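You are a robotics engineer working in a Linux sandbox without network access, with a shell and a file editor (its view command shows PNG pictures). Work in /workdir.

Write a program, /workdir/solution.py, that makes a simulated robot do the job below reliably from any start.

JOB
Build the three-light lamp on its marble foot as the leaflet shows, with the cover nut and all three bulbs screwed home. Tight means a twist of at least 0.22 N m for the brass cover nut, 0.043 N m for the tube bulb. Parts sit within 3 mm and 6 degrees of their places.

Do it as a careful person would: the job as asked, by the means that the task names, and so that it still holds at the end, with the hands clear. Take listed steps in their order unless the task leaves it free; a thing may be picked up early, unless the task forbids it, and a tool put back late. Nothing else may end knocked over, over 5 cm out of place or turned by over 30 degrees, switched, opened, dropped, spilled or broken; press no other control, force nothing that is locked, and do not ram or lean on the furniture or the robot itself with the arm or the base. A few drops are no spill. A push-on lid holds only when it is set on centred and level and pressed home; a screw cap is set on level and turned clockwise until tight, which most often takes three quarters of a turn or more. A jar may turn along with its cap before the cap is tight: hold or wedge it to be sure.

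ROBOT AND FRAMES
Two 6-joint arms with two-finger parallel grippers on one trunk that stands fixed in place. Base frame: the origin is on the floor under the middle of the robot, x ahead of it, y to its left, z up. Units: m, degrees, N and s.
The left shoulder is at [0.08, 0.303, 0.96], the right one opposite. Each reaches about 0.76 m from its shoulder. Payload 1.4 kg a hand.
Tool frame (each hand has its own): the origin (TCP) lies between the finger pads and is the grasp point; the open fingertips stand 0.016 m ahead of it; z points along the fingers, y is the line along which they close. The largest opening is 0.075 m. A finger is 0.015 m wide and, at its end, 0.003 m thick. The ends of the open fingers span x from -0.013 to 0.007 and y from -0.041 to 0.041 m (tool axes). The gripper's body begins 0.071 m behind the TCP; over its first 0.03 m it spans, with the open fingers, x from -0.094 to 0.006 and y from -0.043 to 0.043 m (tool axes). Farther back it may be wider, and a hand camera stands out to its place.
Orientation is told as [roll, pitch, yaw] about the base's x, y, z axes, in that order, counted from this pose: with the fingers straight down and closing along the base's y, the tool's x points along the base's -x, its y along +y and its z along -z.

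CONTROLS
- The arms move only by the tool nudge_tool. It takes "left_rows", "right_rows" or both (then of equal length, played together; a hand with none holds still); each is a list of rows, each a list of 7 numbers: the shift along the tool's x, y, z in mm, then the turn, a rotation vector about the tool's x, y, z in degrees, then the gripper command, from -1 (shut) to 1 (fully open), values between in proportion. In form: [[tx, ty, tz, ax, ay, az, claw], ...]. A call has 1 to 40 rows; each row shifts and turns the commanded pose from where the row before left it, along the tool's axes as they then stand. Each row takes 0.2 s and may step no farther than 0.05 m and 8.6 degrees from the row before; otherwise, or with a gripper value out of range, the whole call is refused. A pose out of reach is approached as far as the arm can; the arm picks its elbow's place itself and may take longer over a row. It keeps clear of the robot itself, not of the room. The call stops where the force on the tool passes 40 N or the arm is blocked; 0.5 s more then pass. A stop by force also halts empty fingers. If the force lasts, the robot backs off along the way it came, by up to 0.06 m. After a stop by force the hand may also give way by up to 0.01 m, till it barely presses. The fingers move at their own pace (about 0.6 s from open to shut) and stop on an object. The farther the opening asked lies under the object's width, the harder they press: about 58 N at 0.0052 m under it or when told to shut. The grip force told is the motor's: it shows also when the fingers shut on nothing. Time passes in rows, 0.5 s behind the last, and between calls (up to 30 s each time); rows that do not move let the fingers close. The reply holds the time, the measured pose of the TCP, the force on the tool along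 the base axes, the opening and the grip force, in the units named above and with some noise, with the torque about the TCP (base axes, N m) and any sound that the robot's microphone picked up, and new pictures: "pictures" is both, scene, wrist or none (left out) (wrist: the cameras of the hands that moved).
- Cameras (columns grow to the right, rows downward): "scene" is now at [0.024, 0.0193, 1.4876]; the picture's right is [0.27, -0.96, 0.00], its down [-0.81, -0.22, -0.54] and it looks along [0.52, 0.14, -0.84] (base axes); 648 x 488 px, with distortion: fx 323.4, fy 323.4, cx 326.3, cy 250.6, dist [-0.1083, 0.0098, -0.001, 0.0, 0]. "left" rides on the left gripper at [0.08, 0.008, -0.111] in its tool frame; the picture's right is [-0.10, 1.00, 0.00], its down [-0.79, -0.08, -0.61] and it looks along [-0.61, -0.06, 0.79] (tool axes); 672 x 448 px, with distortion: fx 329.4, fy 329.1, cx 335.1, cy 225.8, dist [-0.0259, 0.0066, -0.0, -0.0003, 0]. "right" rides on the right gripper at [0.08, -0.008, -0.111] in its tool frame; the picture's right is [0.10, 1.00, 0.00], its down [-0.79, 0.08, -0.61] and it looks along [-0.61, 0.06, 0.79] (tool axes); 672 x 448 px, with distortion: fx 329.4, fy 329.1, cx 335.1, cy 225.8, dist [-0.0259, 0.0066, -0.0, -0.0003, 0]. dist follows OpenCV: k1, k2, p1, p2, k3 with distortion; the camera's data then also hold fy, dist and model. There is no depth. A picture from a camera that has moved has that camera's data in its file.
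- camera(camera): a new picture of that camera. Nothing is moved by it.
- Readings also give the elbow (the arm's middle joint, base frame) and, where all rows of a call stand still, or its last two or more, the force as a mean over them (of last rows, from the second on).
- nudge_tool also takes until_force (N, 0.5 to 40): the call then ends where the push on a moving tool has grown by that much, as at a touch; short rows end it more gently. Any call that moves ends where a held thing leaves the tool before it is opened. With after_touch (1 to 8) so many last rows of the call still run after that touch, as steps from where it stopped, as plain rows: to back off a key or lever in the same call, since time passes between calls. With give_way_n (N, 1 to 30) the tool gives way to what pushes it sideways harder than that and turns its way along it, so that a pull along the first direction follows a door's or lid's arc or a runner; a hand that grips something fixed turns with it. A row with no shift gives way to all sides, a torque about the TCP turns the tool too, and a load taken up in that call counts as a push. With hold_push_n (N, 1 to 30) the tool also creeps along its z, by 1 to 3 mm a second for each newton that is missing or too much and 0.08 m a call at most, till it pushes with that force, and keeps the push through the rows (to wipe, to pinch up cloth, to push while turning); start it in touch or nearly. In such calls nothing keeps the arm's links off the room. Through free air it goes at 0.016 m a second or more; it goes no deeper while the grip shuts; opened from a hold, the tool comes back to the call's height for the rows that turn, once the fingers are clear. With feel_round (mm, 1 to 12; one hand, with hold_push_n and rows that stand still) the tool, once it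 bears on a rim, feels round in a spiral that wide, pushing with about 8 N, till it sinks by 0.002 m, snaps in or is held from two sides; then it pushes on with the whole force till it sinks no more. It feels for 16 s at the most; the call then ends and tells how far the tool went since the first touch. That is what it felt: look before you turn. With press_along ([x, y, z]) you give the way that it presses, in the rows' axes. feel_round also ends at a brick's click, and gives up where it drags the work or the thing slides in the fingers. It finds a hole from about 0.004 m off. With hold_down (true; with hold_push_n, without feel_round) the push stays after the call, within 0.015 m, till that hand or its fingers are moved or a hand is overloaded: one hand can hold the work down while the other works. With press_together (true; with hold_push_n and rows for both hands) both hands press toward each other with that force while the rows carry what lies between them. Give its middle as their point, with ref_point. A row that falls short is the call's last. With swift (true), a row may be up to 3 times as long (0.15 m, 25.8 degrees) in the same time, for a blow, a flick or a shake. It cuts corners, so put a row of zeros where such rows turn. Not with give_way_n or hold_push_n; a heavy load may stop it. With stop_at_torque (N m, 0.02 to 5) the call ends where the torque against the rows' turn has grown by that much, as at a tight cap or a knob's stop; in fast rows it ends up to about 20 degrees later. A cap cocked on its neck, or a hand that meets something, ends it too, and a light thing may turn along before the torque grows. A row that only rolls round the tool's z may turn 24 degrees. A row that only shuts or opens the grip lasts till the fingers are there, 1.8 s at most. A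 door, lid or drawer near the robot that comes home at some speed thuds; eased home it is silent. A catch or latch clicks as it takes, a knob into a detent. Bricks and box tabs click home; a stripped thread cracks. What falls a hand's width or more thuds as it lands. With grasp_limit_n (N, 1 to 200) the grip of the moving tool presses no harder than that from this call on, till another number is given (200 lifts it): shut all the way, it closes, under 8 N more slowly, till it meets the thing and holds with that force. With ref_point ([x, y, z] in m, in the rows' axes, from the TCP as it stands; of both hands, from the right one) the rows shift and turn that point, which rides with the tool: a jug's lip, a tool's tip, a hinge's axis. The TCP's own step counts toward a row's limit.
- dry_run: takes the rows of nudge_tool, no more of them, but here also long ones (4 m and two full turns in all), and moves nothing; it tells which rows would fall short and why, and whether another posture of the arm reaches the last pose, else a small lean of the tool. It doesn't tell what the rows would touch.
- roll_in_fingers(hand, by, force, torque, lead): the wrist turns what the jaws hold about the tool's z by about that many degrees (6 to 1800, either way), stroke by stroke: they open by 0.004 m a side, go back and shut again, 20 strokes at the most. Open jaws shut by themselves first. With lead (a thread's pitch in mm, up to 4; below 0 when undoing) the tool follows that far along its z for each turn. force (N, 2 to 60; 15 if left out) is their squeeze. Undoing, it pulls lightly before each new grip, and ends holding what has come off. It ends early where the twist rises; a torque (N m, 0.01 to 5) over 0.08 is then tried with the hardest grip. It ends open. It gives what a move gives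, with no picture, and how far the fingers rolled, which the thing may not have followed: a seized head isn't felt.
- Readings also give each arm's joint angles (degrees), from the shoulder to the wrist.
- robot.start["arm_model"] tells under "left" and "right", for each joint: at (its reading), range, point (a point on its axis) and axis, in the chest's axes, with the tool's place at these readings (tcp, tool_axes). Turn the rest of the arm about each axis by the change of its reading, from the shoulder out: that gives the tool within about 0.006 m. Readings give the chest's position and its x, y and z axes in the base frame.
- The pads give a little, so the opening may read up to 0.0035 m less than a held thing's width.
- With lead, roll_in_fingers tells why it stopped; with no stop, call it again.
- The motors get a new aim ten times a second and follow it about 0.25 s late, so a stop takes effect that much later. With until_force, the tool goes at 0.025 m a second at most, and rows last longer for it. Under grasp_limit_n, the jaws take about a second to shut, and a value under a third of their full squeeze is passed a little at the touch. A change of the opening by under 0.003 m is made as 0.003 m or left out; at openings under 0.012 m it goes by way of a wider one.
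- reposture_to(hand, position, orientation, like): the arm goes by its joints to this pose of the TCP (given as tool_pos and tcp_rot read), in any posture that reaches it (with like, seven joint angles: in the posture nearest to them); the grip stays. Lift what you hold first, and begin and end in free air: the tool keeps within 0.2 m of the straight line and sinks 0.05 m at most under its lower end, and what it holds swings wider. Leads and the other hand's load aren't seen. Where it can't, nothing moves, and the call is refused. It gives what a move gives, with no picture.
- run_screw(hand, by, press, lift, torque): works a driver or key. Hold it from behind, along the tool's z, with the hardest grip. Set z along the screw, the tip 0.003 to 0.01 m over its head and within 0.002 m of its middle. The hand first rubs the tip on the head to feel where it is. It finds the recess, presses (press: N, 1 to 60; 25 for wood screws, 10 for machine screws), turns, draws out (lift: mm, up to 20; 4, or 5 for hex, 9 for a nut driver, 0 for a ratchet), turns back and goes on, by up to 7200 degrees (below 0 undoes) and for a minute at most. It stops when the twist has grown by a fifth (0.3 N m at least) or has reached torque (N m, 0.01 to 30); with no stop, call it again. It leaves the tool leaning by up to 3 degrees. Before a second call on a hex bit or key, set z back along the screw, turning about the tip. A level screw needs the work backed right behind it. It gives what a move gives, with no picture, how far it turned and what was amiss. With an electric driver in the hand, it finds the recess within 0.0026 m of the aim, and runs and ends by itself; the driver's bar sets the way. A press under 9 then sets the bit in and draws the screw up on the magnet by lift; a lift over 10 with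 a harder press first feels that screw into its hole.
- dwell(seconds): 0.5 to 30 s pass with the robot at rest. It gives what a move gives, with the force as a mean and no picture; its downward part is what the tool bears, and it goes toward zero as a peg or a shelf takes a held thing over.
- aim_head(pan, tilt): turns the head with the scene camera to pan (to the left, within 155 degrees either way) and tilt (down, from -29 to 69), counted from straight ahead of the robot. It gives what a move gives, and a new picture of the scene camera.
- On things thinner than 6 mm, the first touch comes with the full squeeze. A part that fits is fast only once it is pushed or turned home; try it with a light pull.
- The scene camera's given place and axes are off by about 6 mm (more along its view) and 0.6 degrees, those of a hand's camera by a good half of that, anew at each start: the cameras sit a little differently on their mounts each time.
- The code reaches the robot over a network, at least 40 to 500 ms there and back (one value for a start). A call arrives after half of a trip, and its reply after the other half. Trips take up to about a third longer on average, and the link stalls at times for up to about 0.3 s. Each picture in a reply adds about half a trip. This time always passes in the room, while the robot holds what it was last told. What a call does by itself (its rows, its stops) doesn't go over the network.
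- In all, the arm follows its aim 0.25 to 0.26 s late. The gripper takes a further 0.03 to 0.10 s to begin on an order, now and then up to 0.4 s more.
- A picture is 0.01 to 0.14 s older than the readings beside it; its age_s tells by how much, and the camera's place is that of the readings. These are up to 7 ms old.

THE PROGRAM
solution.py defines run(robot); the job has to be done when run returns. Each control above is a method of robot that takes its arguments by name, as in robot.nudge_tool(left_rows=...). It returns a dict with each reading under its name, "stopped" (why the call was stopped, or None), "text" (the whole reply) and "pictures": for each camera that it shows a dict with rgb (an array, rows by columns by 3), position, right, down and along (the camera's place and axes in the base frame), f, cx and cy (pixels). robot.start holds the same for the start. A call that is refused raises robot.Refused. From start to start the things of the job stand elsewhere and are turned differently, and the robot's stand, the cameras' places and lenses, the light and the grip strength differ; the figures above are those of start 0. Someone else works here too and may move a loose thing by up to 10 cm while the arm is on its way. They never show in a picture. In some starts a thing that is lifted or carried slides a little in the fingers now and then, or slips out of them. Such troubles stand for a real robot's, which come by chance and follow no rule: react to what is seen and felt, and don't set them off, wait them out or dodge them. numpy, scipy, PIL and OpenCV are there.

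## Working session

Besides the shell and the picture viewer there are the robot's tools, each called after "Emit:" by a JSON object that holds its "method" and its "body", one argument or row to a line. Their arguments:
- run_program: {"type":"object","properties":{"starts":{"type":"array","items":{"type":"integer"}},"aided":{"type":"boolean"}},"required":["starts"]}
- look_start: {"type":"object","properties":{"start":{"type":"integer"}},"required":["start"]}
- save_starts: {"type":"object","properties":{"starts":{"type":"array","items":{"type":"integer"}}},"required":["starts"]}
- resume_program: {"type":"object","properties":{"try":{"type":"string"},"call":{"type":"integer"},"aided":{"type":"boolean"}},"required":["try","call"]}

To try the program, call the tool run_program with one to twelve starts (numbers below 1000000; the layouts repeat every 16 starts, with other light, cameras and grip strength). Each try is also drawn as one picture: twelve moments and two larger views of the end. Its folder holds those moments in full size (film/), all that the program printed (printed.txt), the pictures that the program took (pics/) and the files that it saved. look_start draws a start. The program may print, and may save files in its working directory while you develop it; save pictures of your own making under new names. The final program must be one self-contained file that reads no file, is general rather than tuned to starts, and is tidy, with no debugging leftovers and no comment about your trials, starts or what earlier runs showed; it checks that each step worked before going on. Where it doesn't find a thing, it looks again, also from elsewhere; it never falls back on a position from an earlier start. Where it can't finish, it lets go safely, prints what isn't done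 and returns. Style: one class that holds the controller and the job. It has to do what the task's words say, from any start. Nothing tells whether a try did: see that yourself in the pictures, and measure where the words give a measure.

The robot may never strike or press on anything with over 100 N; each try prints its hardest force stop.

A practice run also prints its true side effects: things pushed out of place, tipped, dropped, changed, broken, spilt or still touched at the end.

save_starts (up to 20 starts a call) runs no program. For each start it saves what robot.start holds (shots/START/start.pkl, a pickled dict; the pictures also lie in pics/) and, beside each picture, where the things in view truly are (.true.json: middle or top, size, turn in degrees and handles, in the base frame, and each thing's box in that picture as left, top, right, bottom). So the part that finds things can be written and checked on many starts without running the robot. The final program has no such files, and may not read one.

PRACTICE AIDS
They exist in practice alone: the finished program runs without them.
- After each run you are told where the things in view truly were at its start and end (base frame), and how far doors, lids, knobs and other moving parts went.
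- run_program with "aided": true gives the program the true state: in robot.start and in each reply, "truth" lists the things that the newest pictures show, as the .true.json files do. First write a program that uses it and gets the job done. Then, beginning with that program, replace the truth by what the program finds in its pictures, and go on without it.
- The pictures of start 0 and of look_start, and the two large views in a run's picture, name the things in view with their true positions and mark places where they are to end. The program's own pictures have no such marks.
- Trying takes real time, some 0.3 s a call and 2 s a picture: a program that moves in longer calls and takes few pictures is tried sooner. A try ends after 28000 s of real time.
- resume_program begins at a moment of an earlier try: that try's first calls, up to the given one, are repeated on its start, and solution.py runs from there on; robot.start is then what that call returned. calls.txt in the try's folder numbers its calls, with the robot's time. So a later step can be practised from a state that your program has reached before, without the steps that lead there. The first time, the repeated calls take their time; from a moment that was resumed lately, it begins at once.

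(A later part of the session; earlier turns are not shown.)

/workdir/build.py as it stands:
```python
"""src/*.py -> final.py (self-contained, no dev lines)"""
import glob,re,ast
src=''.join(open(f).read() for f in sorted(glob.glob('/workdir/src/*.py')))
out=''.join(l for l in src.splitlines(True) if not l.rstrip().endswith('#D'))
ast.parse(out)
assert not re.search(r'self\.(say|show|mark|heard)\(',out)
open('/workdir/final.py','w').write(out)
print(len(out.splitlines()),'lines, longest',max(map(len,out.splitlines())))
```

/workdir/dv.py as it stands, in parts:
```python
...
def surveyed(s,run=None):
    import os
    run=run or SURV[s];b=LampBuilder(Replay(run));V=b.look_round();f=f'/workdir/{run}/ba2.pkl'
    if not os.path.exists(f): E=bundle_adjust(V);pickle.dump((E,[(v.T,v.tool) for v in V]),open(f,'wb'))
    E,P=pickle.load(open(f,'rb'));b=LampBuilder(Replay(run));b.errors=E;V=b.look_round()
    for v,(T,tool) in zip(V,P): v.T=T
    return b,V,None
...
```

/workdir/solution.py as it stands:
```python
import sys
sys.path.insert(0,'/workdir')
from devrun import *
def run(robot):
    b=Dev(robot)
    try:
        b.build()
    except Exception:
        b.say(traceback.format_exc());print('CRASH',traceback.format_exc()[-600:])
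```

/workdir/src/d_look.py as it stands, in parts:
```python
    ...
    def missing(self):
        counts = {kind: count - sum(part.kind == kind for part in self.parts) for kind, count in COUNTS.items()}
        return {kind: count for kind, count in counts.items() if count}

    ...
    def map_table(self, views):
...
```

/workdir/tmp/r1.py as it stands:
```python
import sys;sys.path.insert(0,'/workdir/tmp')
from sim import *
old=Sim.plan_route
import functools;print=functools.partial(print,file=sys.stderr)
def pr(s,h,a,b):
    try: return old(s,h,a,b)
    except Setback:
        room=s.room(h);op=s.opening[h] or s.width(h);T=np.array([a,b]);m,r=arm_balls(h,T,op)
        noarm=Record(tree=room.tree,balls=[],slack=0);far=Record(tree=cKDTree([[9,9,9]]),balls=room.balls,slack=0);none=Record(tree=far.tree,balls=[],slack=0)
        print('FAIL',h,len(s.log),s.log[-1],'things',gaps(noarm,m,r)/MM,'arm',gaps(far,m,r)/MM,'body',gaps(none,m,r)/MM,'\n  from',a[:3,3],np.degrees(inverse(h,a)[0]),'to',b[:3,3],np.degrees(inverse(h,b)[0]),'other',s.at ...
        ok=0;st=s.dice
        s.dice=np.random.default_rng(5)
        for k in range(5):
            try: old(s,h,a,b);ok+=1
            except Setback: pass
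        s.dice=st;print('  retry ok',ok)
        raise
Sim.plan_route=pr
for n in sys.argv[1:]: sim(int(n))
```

```bash
cd /workdir && cat src/b3_find.py src/b1_shapes.py
```

```text
# ---------------------------------------------------------------- finding things on the table

TABLE = 0.74
CELL = 5 * MM
MAP = np.stack(np.meshgrid(np.arange(0.12, 0.76, CELL), np.arange(-0.58, 0.92, CELL), indexing="ij"), -1)
COUNTS = {"foot": 1, "block": 1, "column": 1, "hub": 1, "nut": 1, "arm": 3, "cup": 3, "sleeve": 3, "shade": 3,
          "bulb": 3}
SYMMETRY = {"hub": 120 * DEG, "arm": 360 * DEG, "block": 180 * DEG}
LYING = pose((0, 0, 0), (0, np.pi / 2, 0))


def grounded(kind, T):
    """T at the height at which the thing rests on the table, or an upright bulb in a hole of the block."""
    raised = 4 * MM * (kind == "bulb" and T[2, 2] > 0.9)
    return shifted(T, (TABLE + raised - carry(T, SHAPES[kind].corners)[:, 2].min()) * UP)


def resting(kind, attitude):
    """The pose of a thing that rests in this attitude with its middle over the origin."""
    return grounded(kind, shifted(attitude, -carry(attitude, SHAPES[kind].middle)))


def usual_rests(kind):
    return [resting(kind, LYING if kind == "bulb" else np.eye(4))]


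def all_rests(kind):
    """Also the attitudes in which a thing may lie after a fall: those that keep its weight lowest."""
    if kind in ("bulb", "foot", "block"):
        return usual_rests(kind)
    shape = SHAPES[kind]
    pitch, spin = np.meshgrid(np.arange(30, 181, 2), np.arange(0, 360, 6) if kind == "arm" else [0], indexing="ij")
    attitudes = pose(turn=np.multiply.outer(pitch * DEG, (0, 1, 0))) @ pose(turn=np.multiply.outer(spin * DEG, UP))
    height = -(attitudes[..., 2, :3] @ (shape.corners - shape.centre).T).min(-1)
    low = np.argwhere(height == ndimage.minimum_filter(height, (21, 9), mode=("nearest", "wrap")))
    return usual_rests(kind) + [resting(kind, attitudes[i, j]) for i, j in low
                                if i > 0 and (pitch[i, j] < 180 or kind != "arm")]


def hues(view):
    r, g, b = np.moveaxis(np.log(cv2.GaussianBlur(view.rgb, (0, 0), 1.2).astype(np.float32) + 10), -1, 0)
    return np.dstack([r - g, b - g, g])


def table_hue(views):
    """The commonest colour where the table must be."""
    cells = MAP[36:80:2, 76:220:2].reshape(-1, 2)
    found = []
    for view in views:
        pixels, depth = project(view, np.c_[cells, np.full(len(cells), TABLE)])
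        found.append(sample(hues(view), pixels)[in_picture(view, pixels, depth) & (sample(view.open, pixels) > 0)])
    found = np.vstack(found)
    counts, us, vs = np.histogram2d(found[:, 0], found[:, 1], np.arange(-0.4, 0.4, 0.01))
    i, j = np.unravel_index(ndimage.gaussian_filter(counts, 1).argmax(), counts.shape)
    return np.median(found[norm(found[:, :2] - (us[i] + 0.005, vs[j] + 0.005)) < 0.03], 0)


def paint_odds(view, bare):
    """For each pixel, how well it suits each paint. `bare` is the table's colour in this camera."""
    u, v, light = np.moveaxis(hues(view) - np.float32(bare), -1, 0)

    def over(value, soft):
        return np.clip(0.5 + value / (2 * soft), 0, 1)

    pale = over(u - 0.032, 0.012) * over(0.2 - u, 0.03)
    return np.dstack([over(-v - 0.9 * u - 0.1 - 0.1 * over(0.3 - light, 0.2), 0.06) * over(u - 0.03, 0.02),
                      over(u + v - 0.25, 0.1) * over(u - 0.2, 0.06),
                      over(v - u - 0.35, 0.12),
                      pale * over(v + 0.25, 0.05) * over(light + 0.55, 0.25),
                      np.maximum(pale * over(v - 0.01, 0.02) * over(-0.15 - light, 0.2), over(-1.6 - light, 0.25)),
                      over(u - 0.1, 0.02) * over(0.2 - u, 0.03) * over(v + 0.15, 0.05) * over(light + 0.1, 0.3),
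                      over(0.034 - abs(u), 0.012) * over(0.09 - abs(v), 0.03) * over(light + 1.8, 0.2)])


def votes(views, bare, layers):
    """For each cell over the table, layer by layer, the mean of what the views show there."""
    points = np.float32(np.concatenate(np.broadcast_arrays(MAP[None], np.array(layers)[:, None, None, None]), -1)[..., :3])
    total, weight = np.zeros(points.shape[:3] + (7,), np.float32), np.zeros(points.shape[:3], np.float32)
    for view in views:
        pixels, depth = project(view, points[0])
        near = (norm(points[0] - view.T[:3, 3]) < 0.6) & (depth > 0) & (np.abs(pixels - (336, 224)) < 480).all(-1)
        if near.any():
            pixels, depth = project(view, points[:, near])
            share = in_picture(view, pixels, depth) * sample(view.open, pixels) / norm(points[:, near] - view.T[:3, 3]) ** 3
            odds = paint_odds(view, bare[view.hand])
            total[:, near] += np.concatenate([sample(odds[..., :4].copy(), pixels), sample(odds[..., 4:].copy(), pixels)],
                                             -1) * share[..., None]
            weight[:, near] += share
    return total / (weight[..., None] + 2)


def bare_table(views, bare):
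    """The cells of the map in which the table's top shows."""
    labels = ndimage.label(ndimage.binary_opening(votes(views, bare, [TABLE])[0, ..., BARE] > 0.4))[0]
    return labels == 1 + np.bincount(labels[labels > 0], minlength=2)[1:].argmax()


def cells_at(points):
    """The index, into the map, of the cells under these points."""
    cells = np.clip(np.round((points[..., :2] - MAP[0, 0]) / CELL).astype(int), 0, np.array(MAP.shape[:2]) - 1)
    return tuple(np.moveaxis(cells, -1, 0))


def distance_to(cells):
    return ndimage.distance_transform_edt(~cells) * CELL


def work_region(top):
    """The open part of the table with all that stands in it or at its rim."""
    filled = ndimage.binary_fill_holes(distance_to(top) <= 0.025)
    return distance_to(distance_to(~filled) > 0.07) < 0.095


def hull_of(cells):
    hull = np.zeros(MAP.shape[:2], np.uint8)
    return cv2.fillConvexPoly(hull, cv2.convexHull(np.int32(cells[:, ::-1])), 1) > 0


def footprint(shape, T):
    """The cells of the map that a thing covers."""
    cells = np.zeros(MAP.shape[:2], np.uint8)
    for facet in np.int32(np.round((carry(T, shape.facets)[..., 1::-1] - MAP[0, 0, ::-1]) / CELL)):
        cv2.fillConvexPoly(cells, facet, 1)
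    return cells > 0


def colour_guesses(volume, region, kind, rest, most):
    """The poses at which a thing best suits the colours seen, and stands out from what is round it."""
    shape = SHAPES[kind]
    shown = shape.areas * (shape.paints != STEEL) * (shape.normals[:, 2] > 0.5 if kind == "block" else 1)
    picks = np.searchsorted(np.cumsum(shown), (np.arange(40) + 0.5) / 40 * shown.sum())
    a, b = (np.arange(40) * np.array([[0.618], [0.414]]) + 0.5) % 1
    probes = (np.array([a * b, (1 - a) * b, (1 - a) * (1 - b), a * (1 - b)]).T[:, None] @ shape.facets[picks])[:, 0]
    shell = probes + 11 * MM * shape.normals[picks]
    if kind == "block":
        shell = probes * (1, 1, 0) / np.abs(probes[:, :2] / (0.09, 0.032)).max(1)[:, None] + probes * UP
    outside = cKDTree(shape.spots).query(shell)[0] > 8 * MM
    turn = SYMMETRY.get(kind, 0) * (kind != "hub") if abs(rest[2, 2]) > 0.99 else 2 * np.pi
    poses = pose(turn=np.outer(np.arange(0, max(turn, 1e-6), 10 * DEG), UP)) @ rest

    def mean(points, paints):
        cells = np.round((points - (0, 0, TABLE + CELL / 2)) / CELL).astype(int)
        found = [volume[paint, min(max(k, 0), volume.shape[1] - 1), 24 + i:, 24 + j:][:MAP.shape[0], :MAP.shape[1]]
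                 for (i, j, k), paint in zip(cells, paints) if k >= -1]
        return sum(found) / len(found)

    merits = np.array([mean(carry(T, probes - 2 * MM * shape.normals[picks]), shape.paints[picks])
                       - mean(carry(T, shell[outside]), shape.paints[picks][outside]) for T in poses])
    merit = merits.max(0) * region
    peaks = np.argwhere((merit == ndimage.maximum_filter(merit, 5)) & (merit > 0.06))
    peaks = sorted(map(tuple, peaks), key=lambda peak: -merit[peak])[:most]
    return [(shifted(poses[merits[:, i, j].argmax()], (*MAP[i, j], 0)), merit[i, j]) for i, j in peaks]


def best_views(views, shape, T, count, others=()):
    middle = carry(T, shape.middle)
    near = sorted([view for view in views if in_picture(view, *project(view, middle))],
                  key=lambda view: norm(view.T[:3, 3] - middle))[:2 * count + 1]
    return sorted(near, key=lambda view: -outline(view, shape, T, others, 40).weights.sum())[:count]


def is_round(kind, T):
    """Whether a thing looks the same however it is turned about the vertical."""
    return kind not in SYMMETRY and abs(T[2, 2]) > 0.98


def locate(views, kind, T, shift, others=(), lift=1.5 * MM, any_yaw=False):
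    """Fits a thing that rests near T."""
    shape = SHAPES[kind]
    middle = carry(T, 35 * MM * UP if kind == "bulb" else shape.middle)
    free = freedom(middle, np.diag([shift, shift, lift]), [] if is_round(kind, T) else [(8 if any_yaw else 5) * DEG * UP])
    yaws = {"hub": np.arange(0, 120, 24), "bulb": [0, 180]}.get(kind, [0]) if any_yaw and not is_round(kind, T) else [0]
    return likeliest([search(views, shape, turned(T, yaw * DEG * UP, middle), free, others, tries=1 + 2 * (len(yaws) < 3))
                      for yaw in yaws])


def find_things(views, bare, region, wanted, known, rests):
    """Finds up to the wanted number of each kind in a region of the map, away from the known (shape, pose) pairs."""
    volume = np.moveaxis(votes(views, bare, TABLE + CELL * (np.arange(16) + 0.5)), -1, 0)
    taken = []
    for shape, T in known:
        cells, heights = footprint(shape, T), carry(T, shape.corners)[:, 2] - TABLE
        if heights.min() < 0.01:
            volume[:, :int(heights.max() / CELL) + 1, cells] = 0
            taken += [cells] * (shape is not SHAPES["block"])
    region = region & ~np.any([np.zeros_like(region), *taken], 0)
    volume = np.pad(volume, ((0, 0), (0, 0), (24, 24), (24, 24)))
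    guesses = []
    for kind, count in wanted.items():
        starts = [start for rest in rests(kind) for start in colour_guesses(volume, region, kind, rest, 2 * count + 4)]
        if kind == "bulb":
            starts += [(grounded(kind, T @ pose((x * MM, 0, 0))), 0.5)
                       for shape, T in known if shape is SHAPES["block"] for x in HOLES]
        for T, colour in starts:
            found = locate(best_views(views, SHAPES[kind], T, 3, known), kind, T, 3 * MM, known, any_yaw=True)
            guesses.append(Record(kind=kind, T=found.T, share=found.share, colour=colour,
                                  merit=(found.share + 0.3 * min(colour, 0.5)) * min(1, found.length / 150)))
    things = []
    for guess in sorted(guesses, key=lambda g: -g.merit):
        if guess.merit > 0.55 and sum(t.kind == guess.kind for t in things) < wanted[guess.kind]:
            cells = footprint(SHAPES[guess.kind], guess.T)
            if guess.kind == "block" or all((cells & c).sum() <= 0.25 * min(cells.sum(), c.sum()) for c in taken):
                things.append(guess)
                taken += [cells] * (guess.kind != "block")
    return things, guesses


def levelling(things):
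    """The move that takes the plane on which the things stand to the table's height."""
    feet = np.array([t.T[:3, 3] for t in things if t.kind != "bulb"]) - (0.4, 0.2, TABLE)
    rates, weights = np.c_[np.ones(len(feet)), feet[:, :2]], np.ones(len(feet))
    for _ in range(5):
        plane = np.linalg.solve(rates.T @ (weights[:, None] * rates) + np.diag([0.01, 0.005, 0.005]),
                                rates.T @ (weights * feet[:, 2]))
        weights = 1 / (1 + ((rates @ plane - feet[:, 2]) / MM) ** 2)
    return turned(pose((0, 0, -plane[0])), (-plane[2], plane[1], 0), (0.4, 0.2, TABLE))


def clutter(free, top):
    """Points on all that may stand where the table's top doesn't show: the farther in, the higher it may be."""
    cells = np.argwhere(top)
    depth = np.minimum(distance_to(free), distance_to(~hull_of(np.vstack([cells, cells + (80, 12)]))) - 2 * CELL)
    height = np.clip(3 * depth + 40 * depth ** 2, 0, 0.3) * (depth > 0)
    levels = np.arange(CELL, 0.3, CELL)
    solid = height[..., None] >= levels
    i, j, k = np.nonzero(solid & ~ndimage.binary_erosion(np.pad(solid, ((0, 0), (0, 0), (0, 1))), border_value=1)[..., :-1])
    return thinned(np.c_[MAP[i, j], TABLE + levels[k]], 8 * MM)


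# ---------------------------------------------------------------- shapes

BRASS, RED, BLUE, WHITE, BLACK, WOOD, BARE, STEEL = range(8)


class Shape:
    """A skin of four-cornered facets, from lofts: (rings of corners in mm, paint)."""

    def __init__(self, *lofts, spacing=2.0, blank=lambda x, y, z: False):
        self.lofts, corners, facets, edges, paints = lofts, [], [], [], []
        for rings, paint in lofts:
            n, m = rings.shape[:2]
            v = sum(map(len, corners)) + np.arange(n * m).reshape(n, m)
            f = sum(map(len, facets)) + np.arange((n - 1) * m).reshape(n - 1, m)
            w = np.roll(v, -1, 1)
            corners.append(rings.reshape(-1, 3) * MM)
            facets.append(np.stack([v[:-1], w[:-1], w[1:], v[1:]], -1).reshape(-1, 4))
            edges += [np.stack([v[1:-1], w[1:-1], f[:-1], f[1:]], -1).reshape(-1, 4),
                      np.stack([v[1:], v[:-1], np.roll(f, 1, 1), f], -1).reshape(-1, 4)]
            paints.append(np.full(f.size, paint))
        self.corners, edges = np.vstack(corners), np.vstack(edges)
        self.facets, self.paints = self.corners[np.vstack(facets)], np.concatenate(paints)
        areas = np.cross(self.facets[:, 2] - self.facets[:, 0], self.facets[:, 3] - self.facets[:, 1]) / 2
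        self.normals, self.areas = unit(areas), norm(areas)
        lengths = norm(self.corners[edges[:, 1]] - self.corners[edges[:, 0]])
        counts = np.ceil(lengths / (spacing * MM) - 1e-3).astype(int)
        which = np.repeat(np.arange(len(edges)), counts)
        self.edges = edges[which]
        self.share = (np.arange(len(which)) - (np.cumsum(counts) - counts)[which] + 0.5) / counts[which]
        start, end = self.corners[self.edges[:, 0]], self.corners[self.edges[:, 1]]
        self.spots, self.along = start + self.share[:, None] * (end - start), unit(end - start)
        self.lengths = (lengths / np.maximum(counts, 1))[which]
        self.sides = self.normals[self.edges[:, 2:]]
        self.crease = (((self.sides[:, 0] * self.sides[:, 1]).sum(1) < np.cos(50 * DEG))
                       & ~np.asarray(blank(*self.spots.T / MM)))
        self.middle = (self.corners.min(0) + self.corners.max(0)) / 2
        self.centre = self.areas @ self.facets.mean(1) / self.areas.sum()
        self.radius = norm(self.corners - self.middle).max()
        self.skin = thinned(self.spots, 5 * MM)

    def lofts_at(self, T):
        return [(carry(T, rings * MM) / MM, paint) for rings, paint in self.lofts]


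def thinned(points, cell):
    return points[np.unique(np.floor(points / cell), axis=0, return_index=True)[1]]


def lathe(paint, profile, sides=32, at=(0, 0, 0)):
    """A turned body. The profile is r, z, r, z ... from the bottom's middle round the outside."""
    r, z = np.reshape(profile, (-1, 2)).T[..., None]
    angle = np.arange(sides) * 2 * np.pi / sides
    r = r * (1 + (np.pi / sides) ** 2 / 6)
    return np.stack(np.broadcast_arrays(r * np.cos(angle), r * np.sin(angle), z), -1) + at, paint


def stack(paint, outlines, heights):
    """A body through level outlines, closed at both ends."""
    rings = [np.c_[outline, np.full(len(outline), z)] for outline, z in zip(outlines, heights)]
    return np.array([rings[0] * 0 + rings[0].mean(0), *rings, rings[-1] * 0 + rings[-1].mean(0)]), paint


def oblong(x0, x1, y0, y1):
    return np.array([[x0, y0], [x1, y0], [x1, y1], [x0, y1]], float)


def spun(loft, angle):
    return carry(upright(0, 0, 0, angle), loft[0]), loft[1]


def hub_shape(rim=29.0, floor=6.5, top=17.2, slot=8.2, flare=9.7, boss=9.0, boss_top=20.2, pin_top=21.3):
    def sector(half):
        angle = np.linspace(np.arcsin(half / rim), 120 * DEG - np.arcsin(half / rim), 9)
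        return np.vstack([(half / np.sqrt(3), half), rim * np.c_[np.cos(angle), np.sin(angle)]])

    third = [(stack(BRASS, [sector(slot), sector(slot), sector(flare)], [floor, top - 2.5, top])[0][1:], BRASS),
             lathe(STEEL, [2.9, floor, 2.9, pin_top - 2.5, 1.3, pin_top, 0, pin_top], 12, (PIN / MM, 0, 0))]
    plate = lathe(BRASS, [0, 0, rim, 0, rim, floor, boss, floor, boss, boss_top, 4, boss_top, 4, 0], 36)
    return Shape(plate, *[spun(loft, k * 120 * DEG) for loft in third for k in range(3)],
                 blank=lambda x, y, z: (abs(z - floor) < 0.1) & (np.cos(3 * np.arctan2(y, x)) < 0.6))


def arm_shape(base=14.4, seat=25.0, tube=9.65, inner=-83.3, outer=-60.2, half=7.55, high=13.9, neck=5.8):
    x, z = np.linspace(outer, 1 - base, 11), 7 + 12.2 * np.sin(np.linspace(0, np.pi, 11)) ** 1.5
    slope = np.arctan(np.gradient(z, x))[:, None]
    c, s = neck * np.cos(np.arange(12) * 30 * DEG), neck * np.sin(np.arange(12) * 30 * DEG)
    bow = np.stack(np.broadcast_arrays(x[:, None] - s * np.sin(slope), c, z[:, None] + s * np.cos(slope)), -1)
    return Shape(lathe(BLACK, [0, 0, base, 0, base, seat, tube, seat, tube, seat + 0.1]),
                 lathe(BRASS, [tube, seat, tube, 78.5, tube - 1.2, 80, 7.45, 80, 7.45, 60]),
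                 stack(BLACK, [oblong(inner, outer, -half, half)] * 2, [0, high]), (bow, BLACK),
                 lathe(BLACK, [3.1, high, 3.1, high + 0.1, 0, high + 0.1], 12, (-EYE / MM, 0, 0)))


def finger_shape(side):
    z, x, inner, outer = np.array([[-76, -94, 3, 25], [-53, -80, 3, 25], [-32, -45, 1.5, 17.5], [-10, -26, 0, 8],
                                   [0, -17, 0, 6], [15, -4, 0, 3]]).T
    y = np.sort([side * inner, side * outer], 0)
    return Shape(stack(BLACK, [oblong(x[k], 7, *y[:, k]) for k in range(6)], z))


PIN, EYE = 19.8 * MM, 74.9 * MM        # hub's middle to a pin; an arm's tube to its eye
HOLES = (-52, 0, 52)                   # mm along the block
FINGERS = {side: finger_shape(side) for side in (1, -1)}
PALM = Shape(stack(BLACK, [oblong(-94, 8, -43, 43)] * 2, [-105, -62]))
SHAPES = {
    "foot": Shape(lathe(WHITE, [0, 0, 67.8, 0, 67.8, 14.1, 61.5, 18.3, 3.65, 22.6], 48),
                  lathe(BRASS, [3.65, 22.6, 3.65, 115, 2.5, 118, 0, 118], 16), spacing=3),
    "column": Shape(lathe(RED, [0, 0, 24, 0, 24, 4.7, 15.2, 9.9, 20.5, 17, 22.8, 25, 21.4, 30, 17.3, 38, 12.4, 46.1,
                                20.6, 53, 20.6, 58, 4.2, 58, 4.2, 40])),
    "hub": hub_shape(),
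    "arm": arm_shape(),
    "nut": Shape(lathe(BRASS, [0, 0, 27, 0, 27, 2.1, 12, 6.3, 12, 19.1, 13.85, 22.8, 13.95, 28.8, 12.3, 34, 9.1, 38.2,
                               4.8, 41, 0, 41.9])),
    "cup": Shape(lathe(BRASS, [12.5, 0, 23, 0, 25.5, 10.6, 22.9, 10.6, 20.9, 2.6, 10.1, 2.6, 12.5, 0])),
    "sleeve": Shape(lathe(WHITE, [0, 0, 13.45, 0, 13.45, 37, 18.95, 37, 18.95, 40, 13.4, 40, 13.4, 48.2, 12.2, 50,
                                  9.9, 50, 9.9, 20])),
    "bulb": Shape(lathe(STEEL, [0, 0, 4.1, 0, 6.5, 2.8, 6.5, 13.9, 0, 13.9], 24),
                  lathe(WHITE, [0, 13.9, 9, 13.9, 12, 21.4, 12, 47, 9.55, 54.2, 4.1, 57.6, 0, 57.7], 24)),
    "shade": Shape(lathe(BLUE, [46.5, 0, 48, 0, 27.8, 69, 26.7, 69.6], 40),
                   lathe(WHITE, [26.7, 69.6, 26.7, 69.7, 23.7, 69.7, 23.7, 60], 40), spacing=3),
    "block": Shape(stack(WOOD, [oblong(-80, 80, -22, 22)] * 2, [0, 18]),
                   *[lathe(WOOD, [7.2, 18, 7.2, 18.1, 0, 18.1], 16, (x, 0, 0)) for x in HOLES], spacing=3),
}


def hand_shapes(tool, opening):
    return [(PALM, tool)] + [(FINGERS[s], tool @ pose((0, s * opening / 2, 0))) for s in (1, -1)]


def joined(things, about=np.zeros(3), within=np.inf):
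    """Several things, given as (shape, pose), as one shape that is fitted by its edges near a point."""
    def gathered(name, moves):
        return np.concatenate([getattr(shape, name) @ T[:3, :3].T + moves * T[:3, 3] for shape, T in things])

    spots, corners = gathered("spots", 1), gathered("corners", 1)
    distances, middle = norm(spots - about), (corners.min(0) + corners.max(0)) / 2
    near = distances < max(within, distances.min() + within / 3)
    return Record(spots=spots[near], along=gathered("along", 0)[near], sides=gathered("sides", 0)[near],
                  lengths=np.concatenate([shape.lengths for shape, _ in things])[near],
                  crease=np.concatenate([shape.crease for shape, _ in things])[near], corners=corners, middle=middle,
                  facets=gathered("facets", 1), normals=gathered("normals", 0), radius=norm(corners - middle).max())
```

```bash
cd /workdir && (timeout 400 python tmp/r1.py 0 5 10 2>&1 | cut -c1-700 > tmp/o1.txt &) ; timeout 500 python tmp/d1.py 2 6 11 14 2>&1 | cut -c1-300; sleep 20; cat tmp/o1.txt
```

```text
found [] {}
refit foot 0.8739032078995166 2578 [ 0.04 -0.1  -0.12]
refit cup 0.8711351949274968 1927 [ 0.18 -0.03 -0.26]
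refit cup 0.8559097179263951 1807 [-0.02 -0.03 -0.13]
refit cup 0.8571080921380178 2134 [-0.21  0.03 -0.13]
refit nut 0.8059950507975863 1316 [ 0.15 -0.05 -0.55]
refit column 0.787689491289733 1757 [ 0.04  0.04 -0.05]
refit bulb 0.764908420971429 712 [ 0.27  0.01 -0.52]
refit bulb 0.7517900722690548 564 [ 1.11  0.57 -1.18]
refit sleeve 0.7664249674184243 1609 [ 0.19 -0.08 -0.23]
refit sleeve 0.7522726944582174 1983 [-0.   -0.01 -0.11]
refit sleeve 0.7576610110159909 1638 [ 0.2  -0.13 -0.41]
refit block 0.8520608955600464 2320 [ 1.44  0.76 -1.59]
refit shade 0.7540384341613428 1701 [ 0.27  0.26 -0.38]
refit shade 0.7713834535701874 1721 [ 0.85 -0.17 -0.55]
refit arm 0.7207730215068694 2387 [ 0.12  0.01 -0.15]
refit arm 0.7159461224263871 2180 [ 0.18  0.12 -0.03]
refit hub 0.7075670708768576 2820 [ 0.21 -0.21 -0.53]
refit shade 0.7316701177903494 2024 [ 3.96  0.66 -2.27]
refit arm 0.6747503430502843 1925 [ 1.19 -1.66 -1.65]
refit bulb 0.7194325764609462 754 [ 2.8   1.55 -4.71]
refit foot 0.8954381701012933 2572 [-0.65 -0.    0.93]
refit cup 0.8705495223549261 1918 [-0.22  0.02 -0.33]
refit cup 0.852114744357939 1807 [-0.1   0.01 -0.06]
refit cup 0.8524721348099542 2129 [-0.04 -0.02 -0.14]
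refit nut 0.8040146691135984 1317 [-0.17 -0.   -0.63]
refit column 0.7967500067411153 1756 [-0.51 -0.02 -0.77]
refit bulb 0.766553462993341 713 [ 0.03 -0.02 -0.94]
refit bulb 0.749799662027976 561 [ 0.01 -0.11 -1.77]
refit sleeve 0.7702472974238858 1606 [-0.46 -0.09 -0.22]
refit sleeve 0.7573750978785264 1978 [-0.61 -0.03 -0.  ]
refit sleeve 0.7591057666562615 1636 [-0.46 -0.07 -0.25]
refit block 0.8560138998712232 2302 [-0.49 -0.03  0.32]
refit shade 0.7627149227669612 1715 [-0.48 -0.08  0.91]
refit shade 0.7616062594730548 1721 [ 0.13 -0.12 -0.09]
refit arm 0.7237716213154546 2392 [-0.4   0.09  0.39]
refit arm 0.7217960806529984 2181 [-0.28  0.11 -0.21]
refit hub 0.7076146688825625 2818 [-0.22 -0.03  0.81]
refit shade 0.7133209337786255 2028 [-2.17 -0.08  0.07]
refit arm 0.6780800342138883 1925 [-0.58  0.01 -0.38]
refit bulb 0.7198522816367685 755 [-0.13  0.23 -1.17]
Traceback (most recent call last):
  File "/workdir/tmp/d1.py", line 16, in <module>
    print(s,'t',round(time.time()-t,1),b.missing(),'level',turn_between(np.eye(4),b.level)/DEG,len(b.clutter),' '.join(f"{p.kind[:3]}{p.share:.2f}/{z:.1f}" for p in b.parts if abs(z:=(p.T[2,3]-grounded(p.kind,p.T)[2,3])*1000)>2.5 or p.share<.58))
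                                                                                                              ~~~~~~~~^^^^^^^^^^^^^^^^^^^^^^^^^^^^^^^^^^^^^^^^^^^^^^^^^^^^^^^^^^^^^^^^^^^^^^^^^^^^^^^^^^^^^^^^^^^^^^^^^^^^^^^^^^^^^^^^^^^^^^^^^^^^^^^
  File "/workdir/tmp/d1.py", line 16, in <genexpr>
    print(s,'t',round(time.time()-t,1),b.missing(),'level',turn_between(np.eye(4),b.level)/DEG,len(b.clutter),' '.join(f"{p.kind[:3]}{p.share:.2f}/{z:.1f}" for p in b.parts if abs(z:=(p.T[2,3]-grounded(p.kind,p.T)[2,3])*1000)>2.5 or p.share<.58))
                                                                                                                                                                                                                                         ^^^^^^^
AttributeError: 'types.SimpleNamespace' object has no attribute 'share'
```

```bash
cd /workdir && cat > tmp/d2.py <<'E'
import sys;sys.path.insert(0,'/workdir')
from dv import *
for s in map(int,sys.argv[1:]):
    b,V,X=surveyed(s);t=time.time();sh=[]
    b.say=lambda *a: sh.append((round(a[2],2),a[1],a[3])) if a[0]=='refit' else None
    b.map_table(V)
    print(s,'t',round(time.time()-t,1),b.missing(),len(b.parts),sorted(sh)[:3],flush=True)
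E
(timeout 550 python tmp/d2.py 0 1 3 4 5 7 8 > tmp/o2.txt 2>&1 &); timeout 560 python tmp/d2.py 6 9 10 11 12 13 14 15; cat tmp/o2.txt tmp/o1.txt
```

```text
6 t 54.8 {} 20 [(0.58, 'arm', 2379), (0.61, 'arm', 1972), (0.62, 'arm', 2373)]
9 t 47.0 {} 20 [(0.49, 'arm', 1899), (0.61, 'arm', 2013), (0.61, 'arm', 2018)]
10 t 47.4 {} 20 [(0.61, 'sleeve', 962), (0.62, 'sleeve', 1099), (0.63, 'hub', 2613)]
11 t 50.0 {} 20 [(0.57, 'arm', 2035), (0.6, 'arm', 2029), (0.6, 'arm', 2288)]
12 t 46.5 {} 20 [(0.66, 'bulb', 560), (0.66, 'bulb', 563), (0.67, 'hub', 2479)]
13 t 48.7 {} 20 [(0.63, 'bulb', 491), (0.68, 'arm', 2014), (0.68, 'arm', 2017)]
14 t 40.9 {} 20 [(0.69, 'hub', 2448), (0.69, 'hub', 2470), (0.74, 'arm', 2561)]
15 t 18.6 {} 20 [(0.66, 'bulb', 724), (0.67, 'bulb', 724), (0.69, 'arm', 2059)]
0 t 45.4 {} 20 [(0.69, 'arm', 2229), (0.69, 'arm', 2532), (0.69, 'hub', 2434)]
1 t 48.1 {} 20 [(0.66, 'shade', 2544), (0.66, 'shade', 2549), (0.69, 'shade', 2602)]
3 t 47.8 {} 20 [(0.68, 'arm', 1954), (0.68, 'arm', 1957), (0.72, 'cup', 2047)]
4 t 49.8 {} 20 [(0.66, 'bulb', 579), (0.66, 'bulb', 579), (0.69, 'hub', 2800)]
5 t 47.7 {} 20 [(0.7, 'hub', 2531), (0.7, 'hub', 2535), (0.71, 'arm', 2430)]
7 t 49.6 {} 20 [(0.61, 'sleeve', 1884), (0.63, 'sleeve', 1882), (0.65, 'sleeve', 1521)]
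8 t 43.6 {} 20 [(0.4, 'bulb', 544), (0.69, 'sleeve', 1647), (0.69, 'sleeve', 1653)]
FAIL right 16 sleeve:dL0 things [35. 35.] arm [35. 35.] body [35. 35.] 
  from [ 0.25 -0.35  0.98] [-13.74 -16.28 117.56  69.01  87.64 -13.54] to [ 0.15 -0.11  0.98] [ 84.73 -24.45 126.82  66.06 127.9   71.55] other [ 0.31 -0.12  0.96] None
  retry ok 5
0 LEFT 0 66 site 0.34 -0.03 10 nut:tL5 foot:tL0 column:dR0 hub:dL0 arm:dL0 arm:dL0 arm:dR5 nut:dL0 [R16] cup:dL0 cup:dL0 cup:dL0 sleeve:dL0 sleeve:dL0 sleeve:dL0 (no view) bulb:aL7 bulb:dR0 [R10] bulb:tR14 bulb:aR7 bulb:dL0 [L14] bulb:tR11 bulb:aR8 bulb:dL0 [R15] shade:dL1 shade:dL0 shade:dL1
5 LEFT 0 149 site 0.35 0.00 30 arm:tR5 arm:tL5 bulb:tL14 foot:tL0 column:dL0 hub:dR0 arm:dL1 arm:dR0 arm:dL0 nut:dR0 [L16] cup:dL0 cup:dL0 cup:dL0 sleeve:dL0 sleeve:dL0 sleeve:dL0 bulb:aR7 bulb:dL0 [L11] bulb:aL7 bulb:dR0 [R13] bulb:tL14 bulb:aL7 bulb:dR0 [L14] shade:dL0 shade:dL1 shade:dL0
10 LEFT 0 145 site 0.34 0.00 60 hub:tL5 foot:tL0 column:dR0 hub:dL0 arm:dL0 arm:dR0 arm:dR0 nut:dR0 [R16] cup:dL0 cup:dL0 cup:dL0 sleeve:dL0 sleeve:dL0 sleeve:dL1 bulb:aR6 bulb:dL0 [L11] bulb:tR9 bulb:aR6 bulb:dL0 [R11] bulb:tR13 bulb:aR8 bulb:dL0 [R12] shade:dL0 shade:dL1 shade:dL0
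```

```bash
cd /workdir && python build.py && cp final.py solution.py && cp -r src src_036 && grep -n "open(\|import " solution.py | head -20
```

```text
2065 lines, longest 138
6:from collections import Counter
7:from contextlib import suppress
8:from itertools import takewhile
9:from types import SimpleNamespace as Record
11:import cv2
12:import numpy as np
13:from scipy import linalg, ndimage, sparse
14:from scipy.spatial import cKDTree
15:from scipy.spatial.transform import Rotation
```

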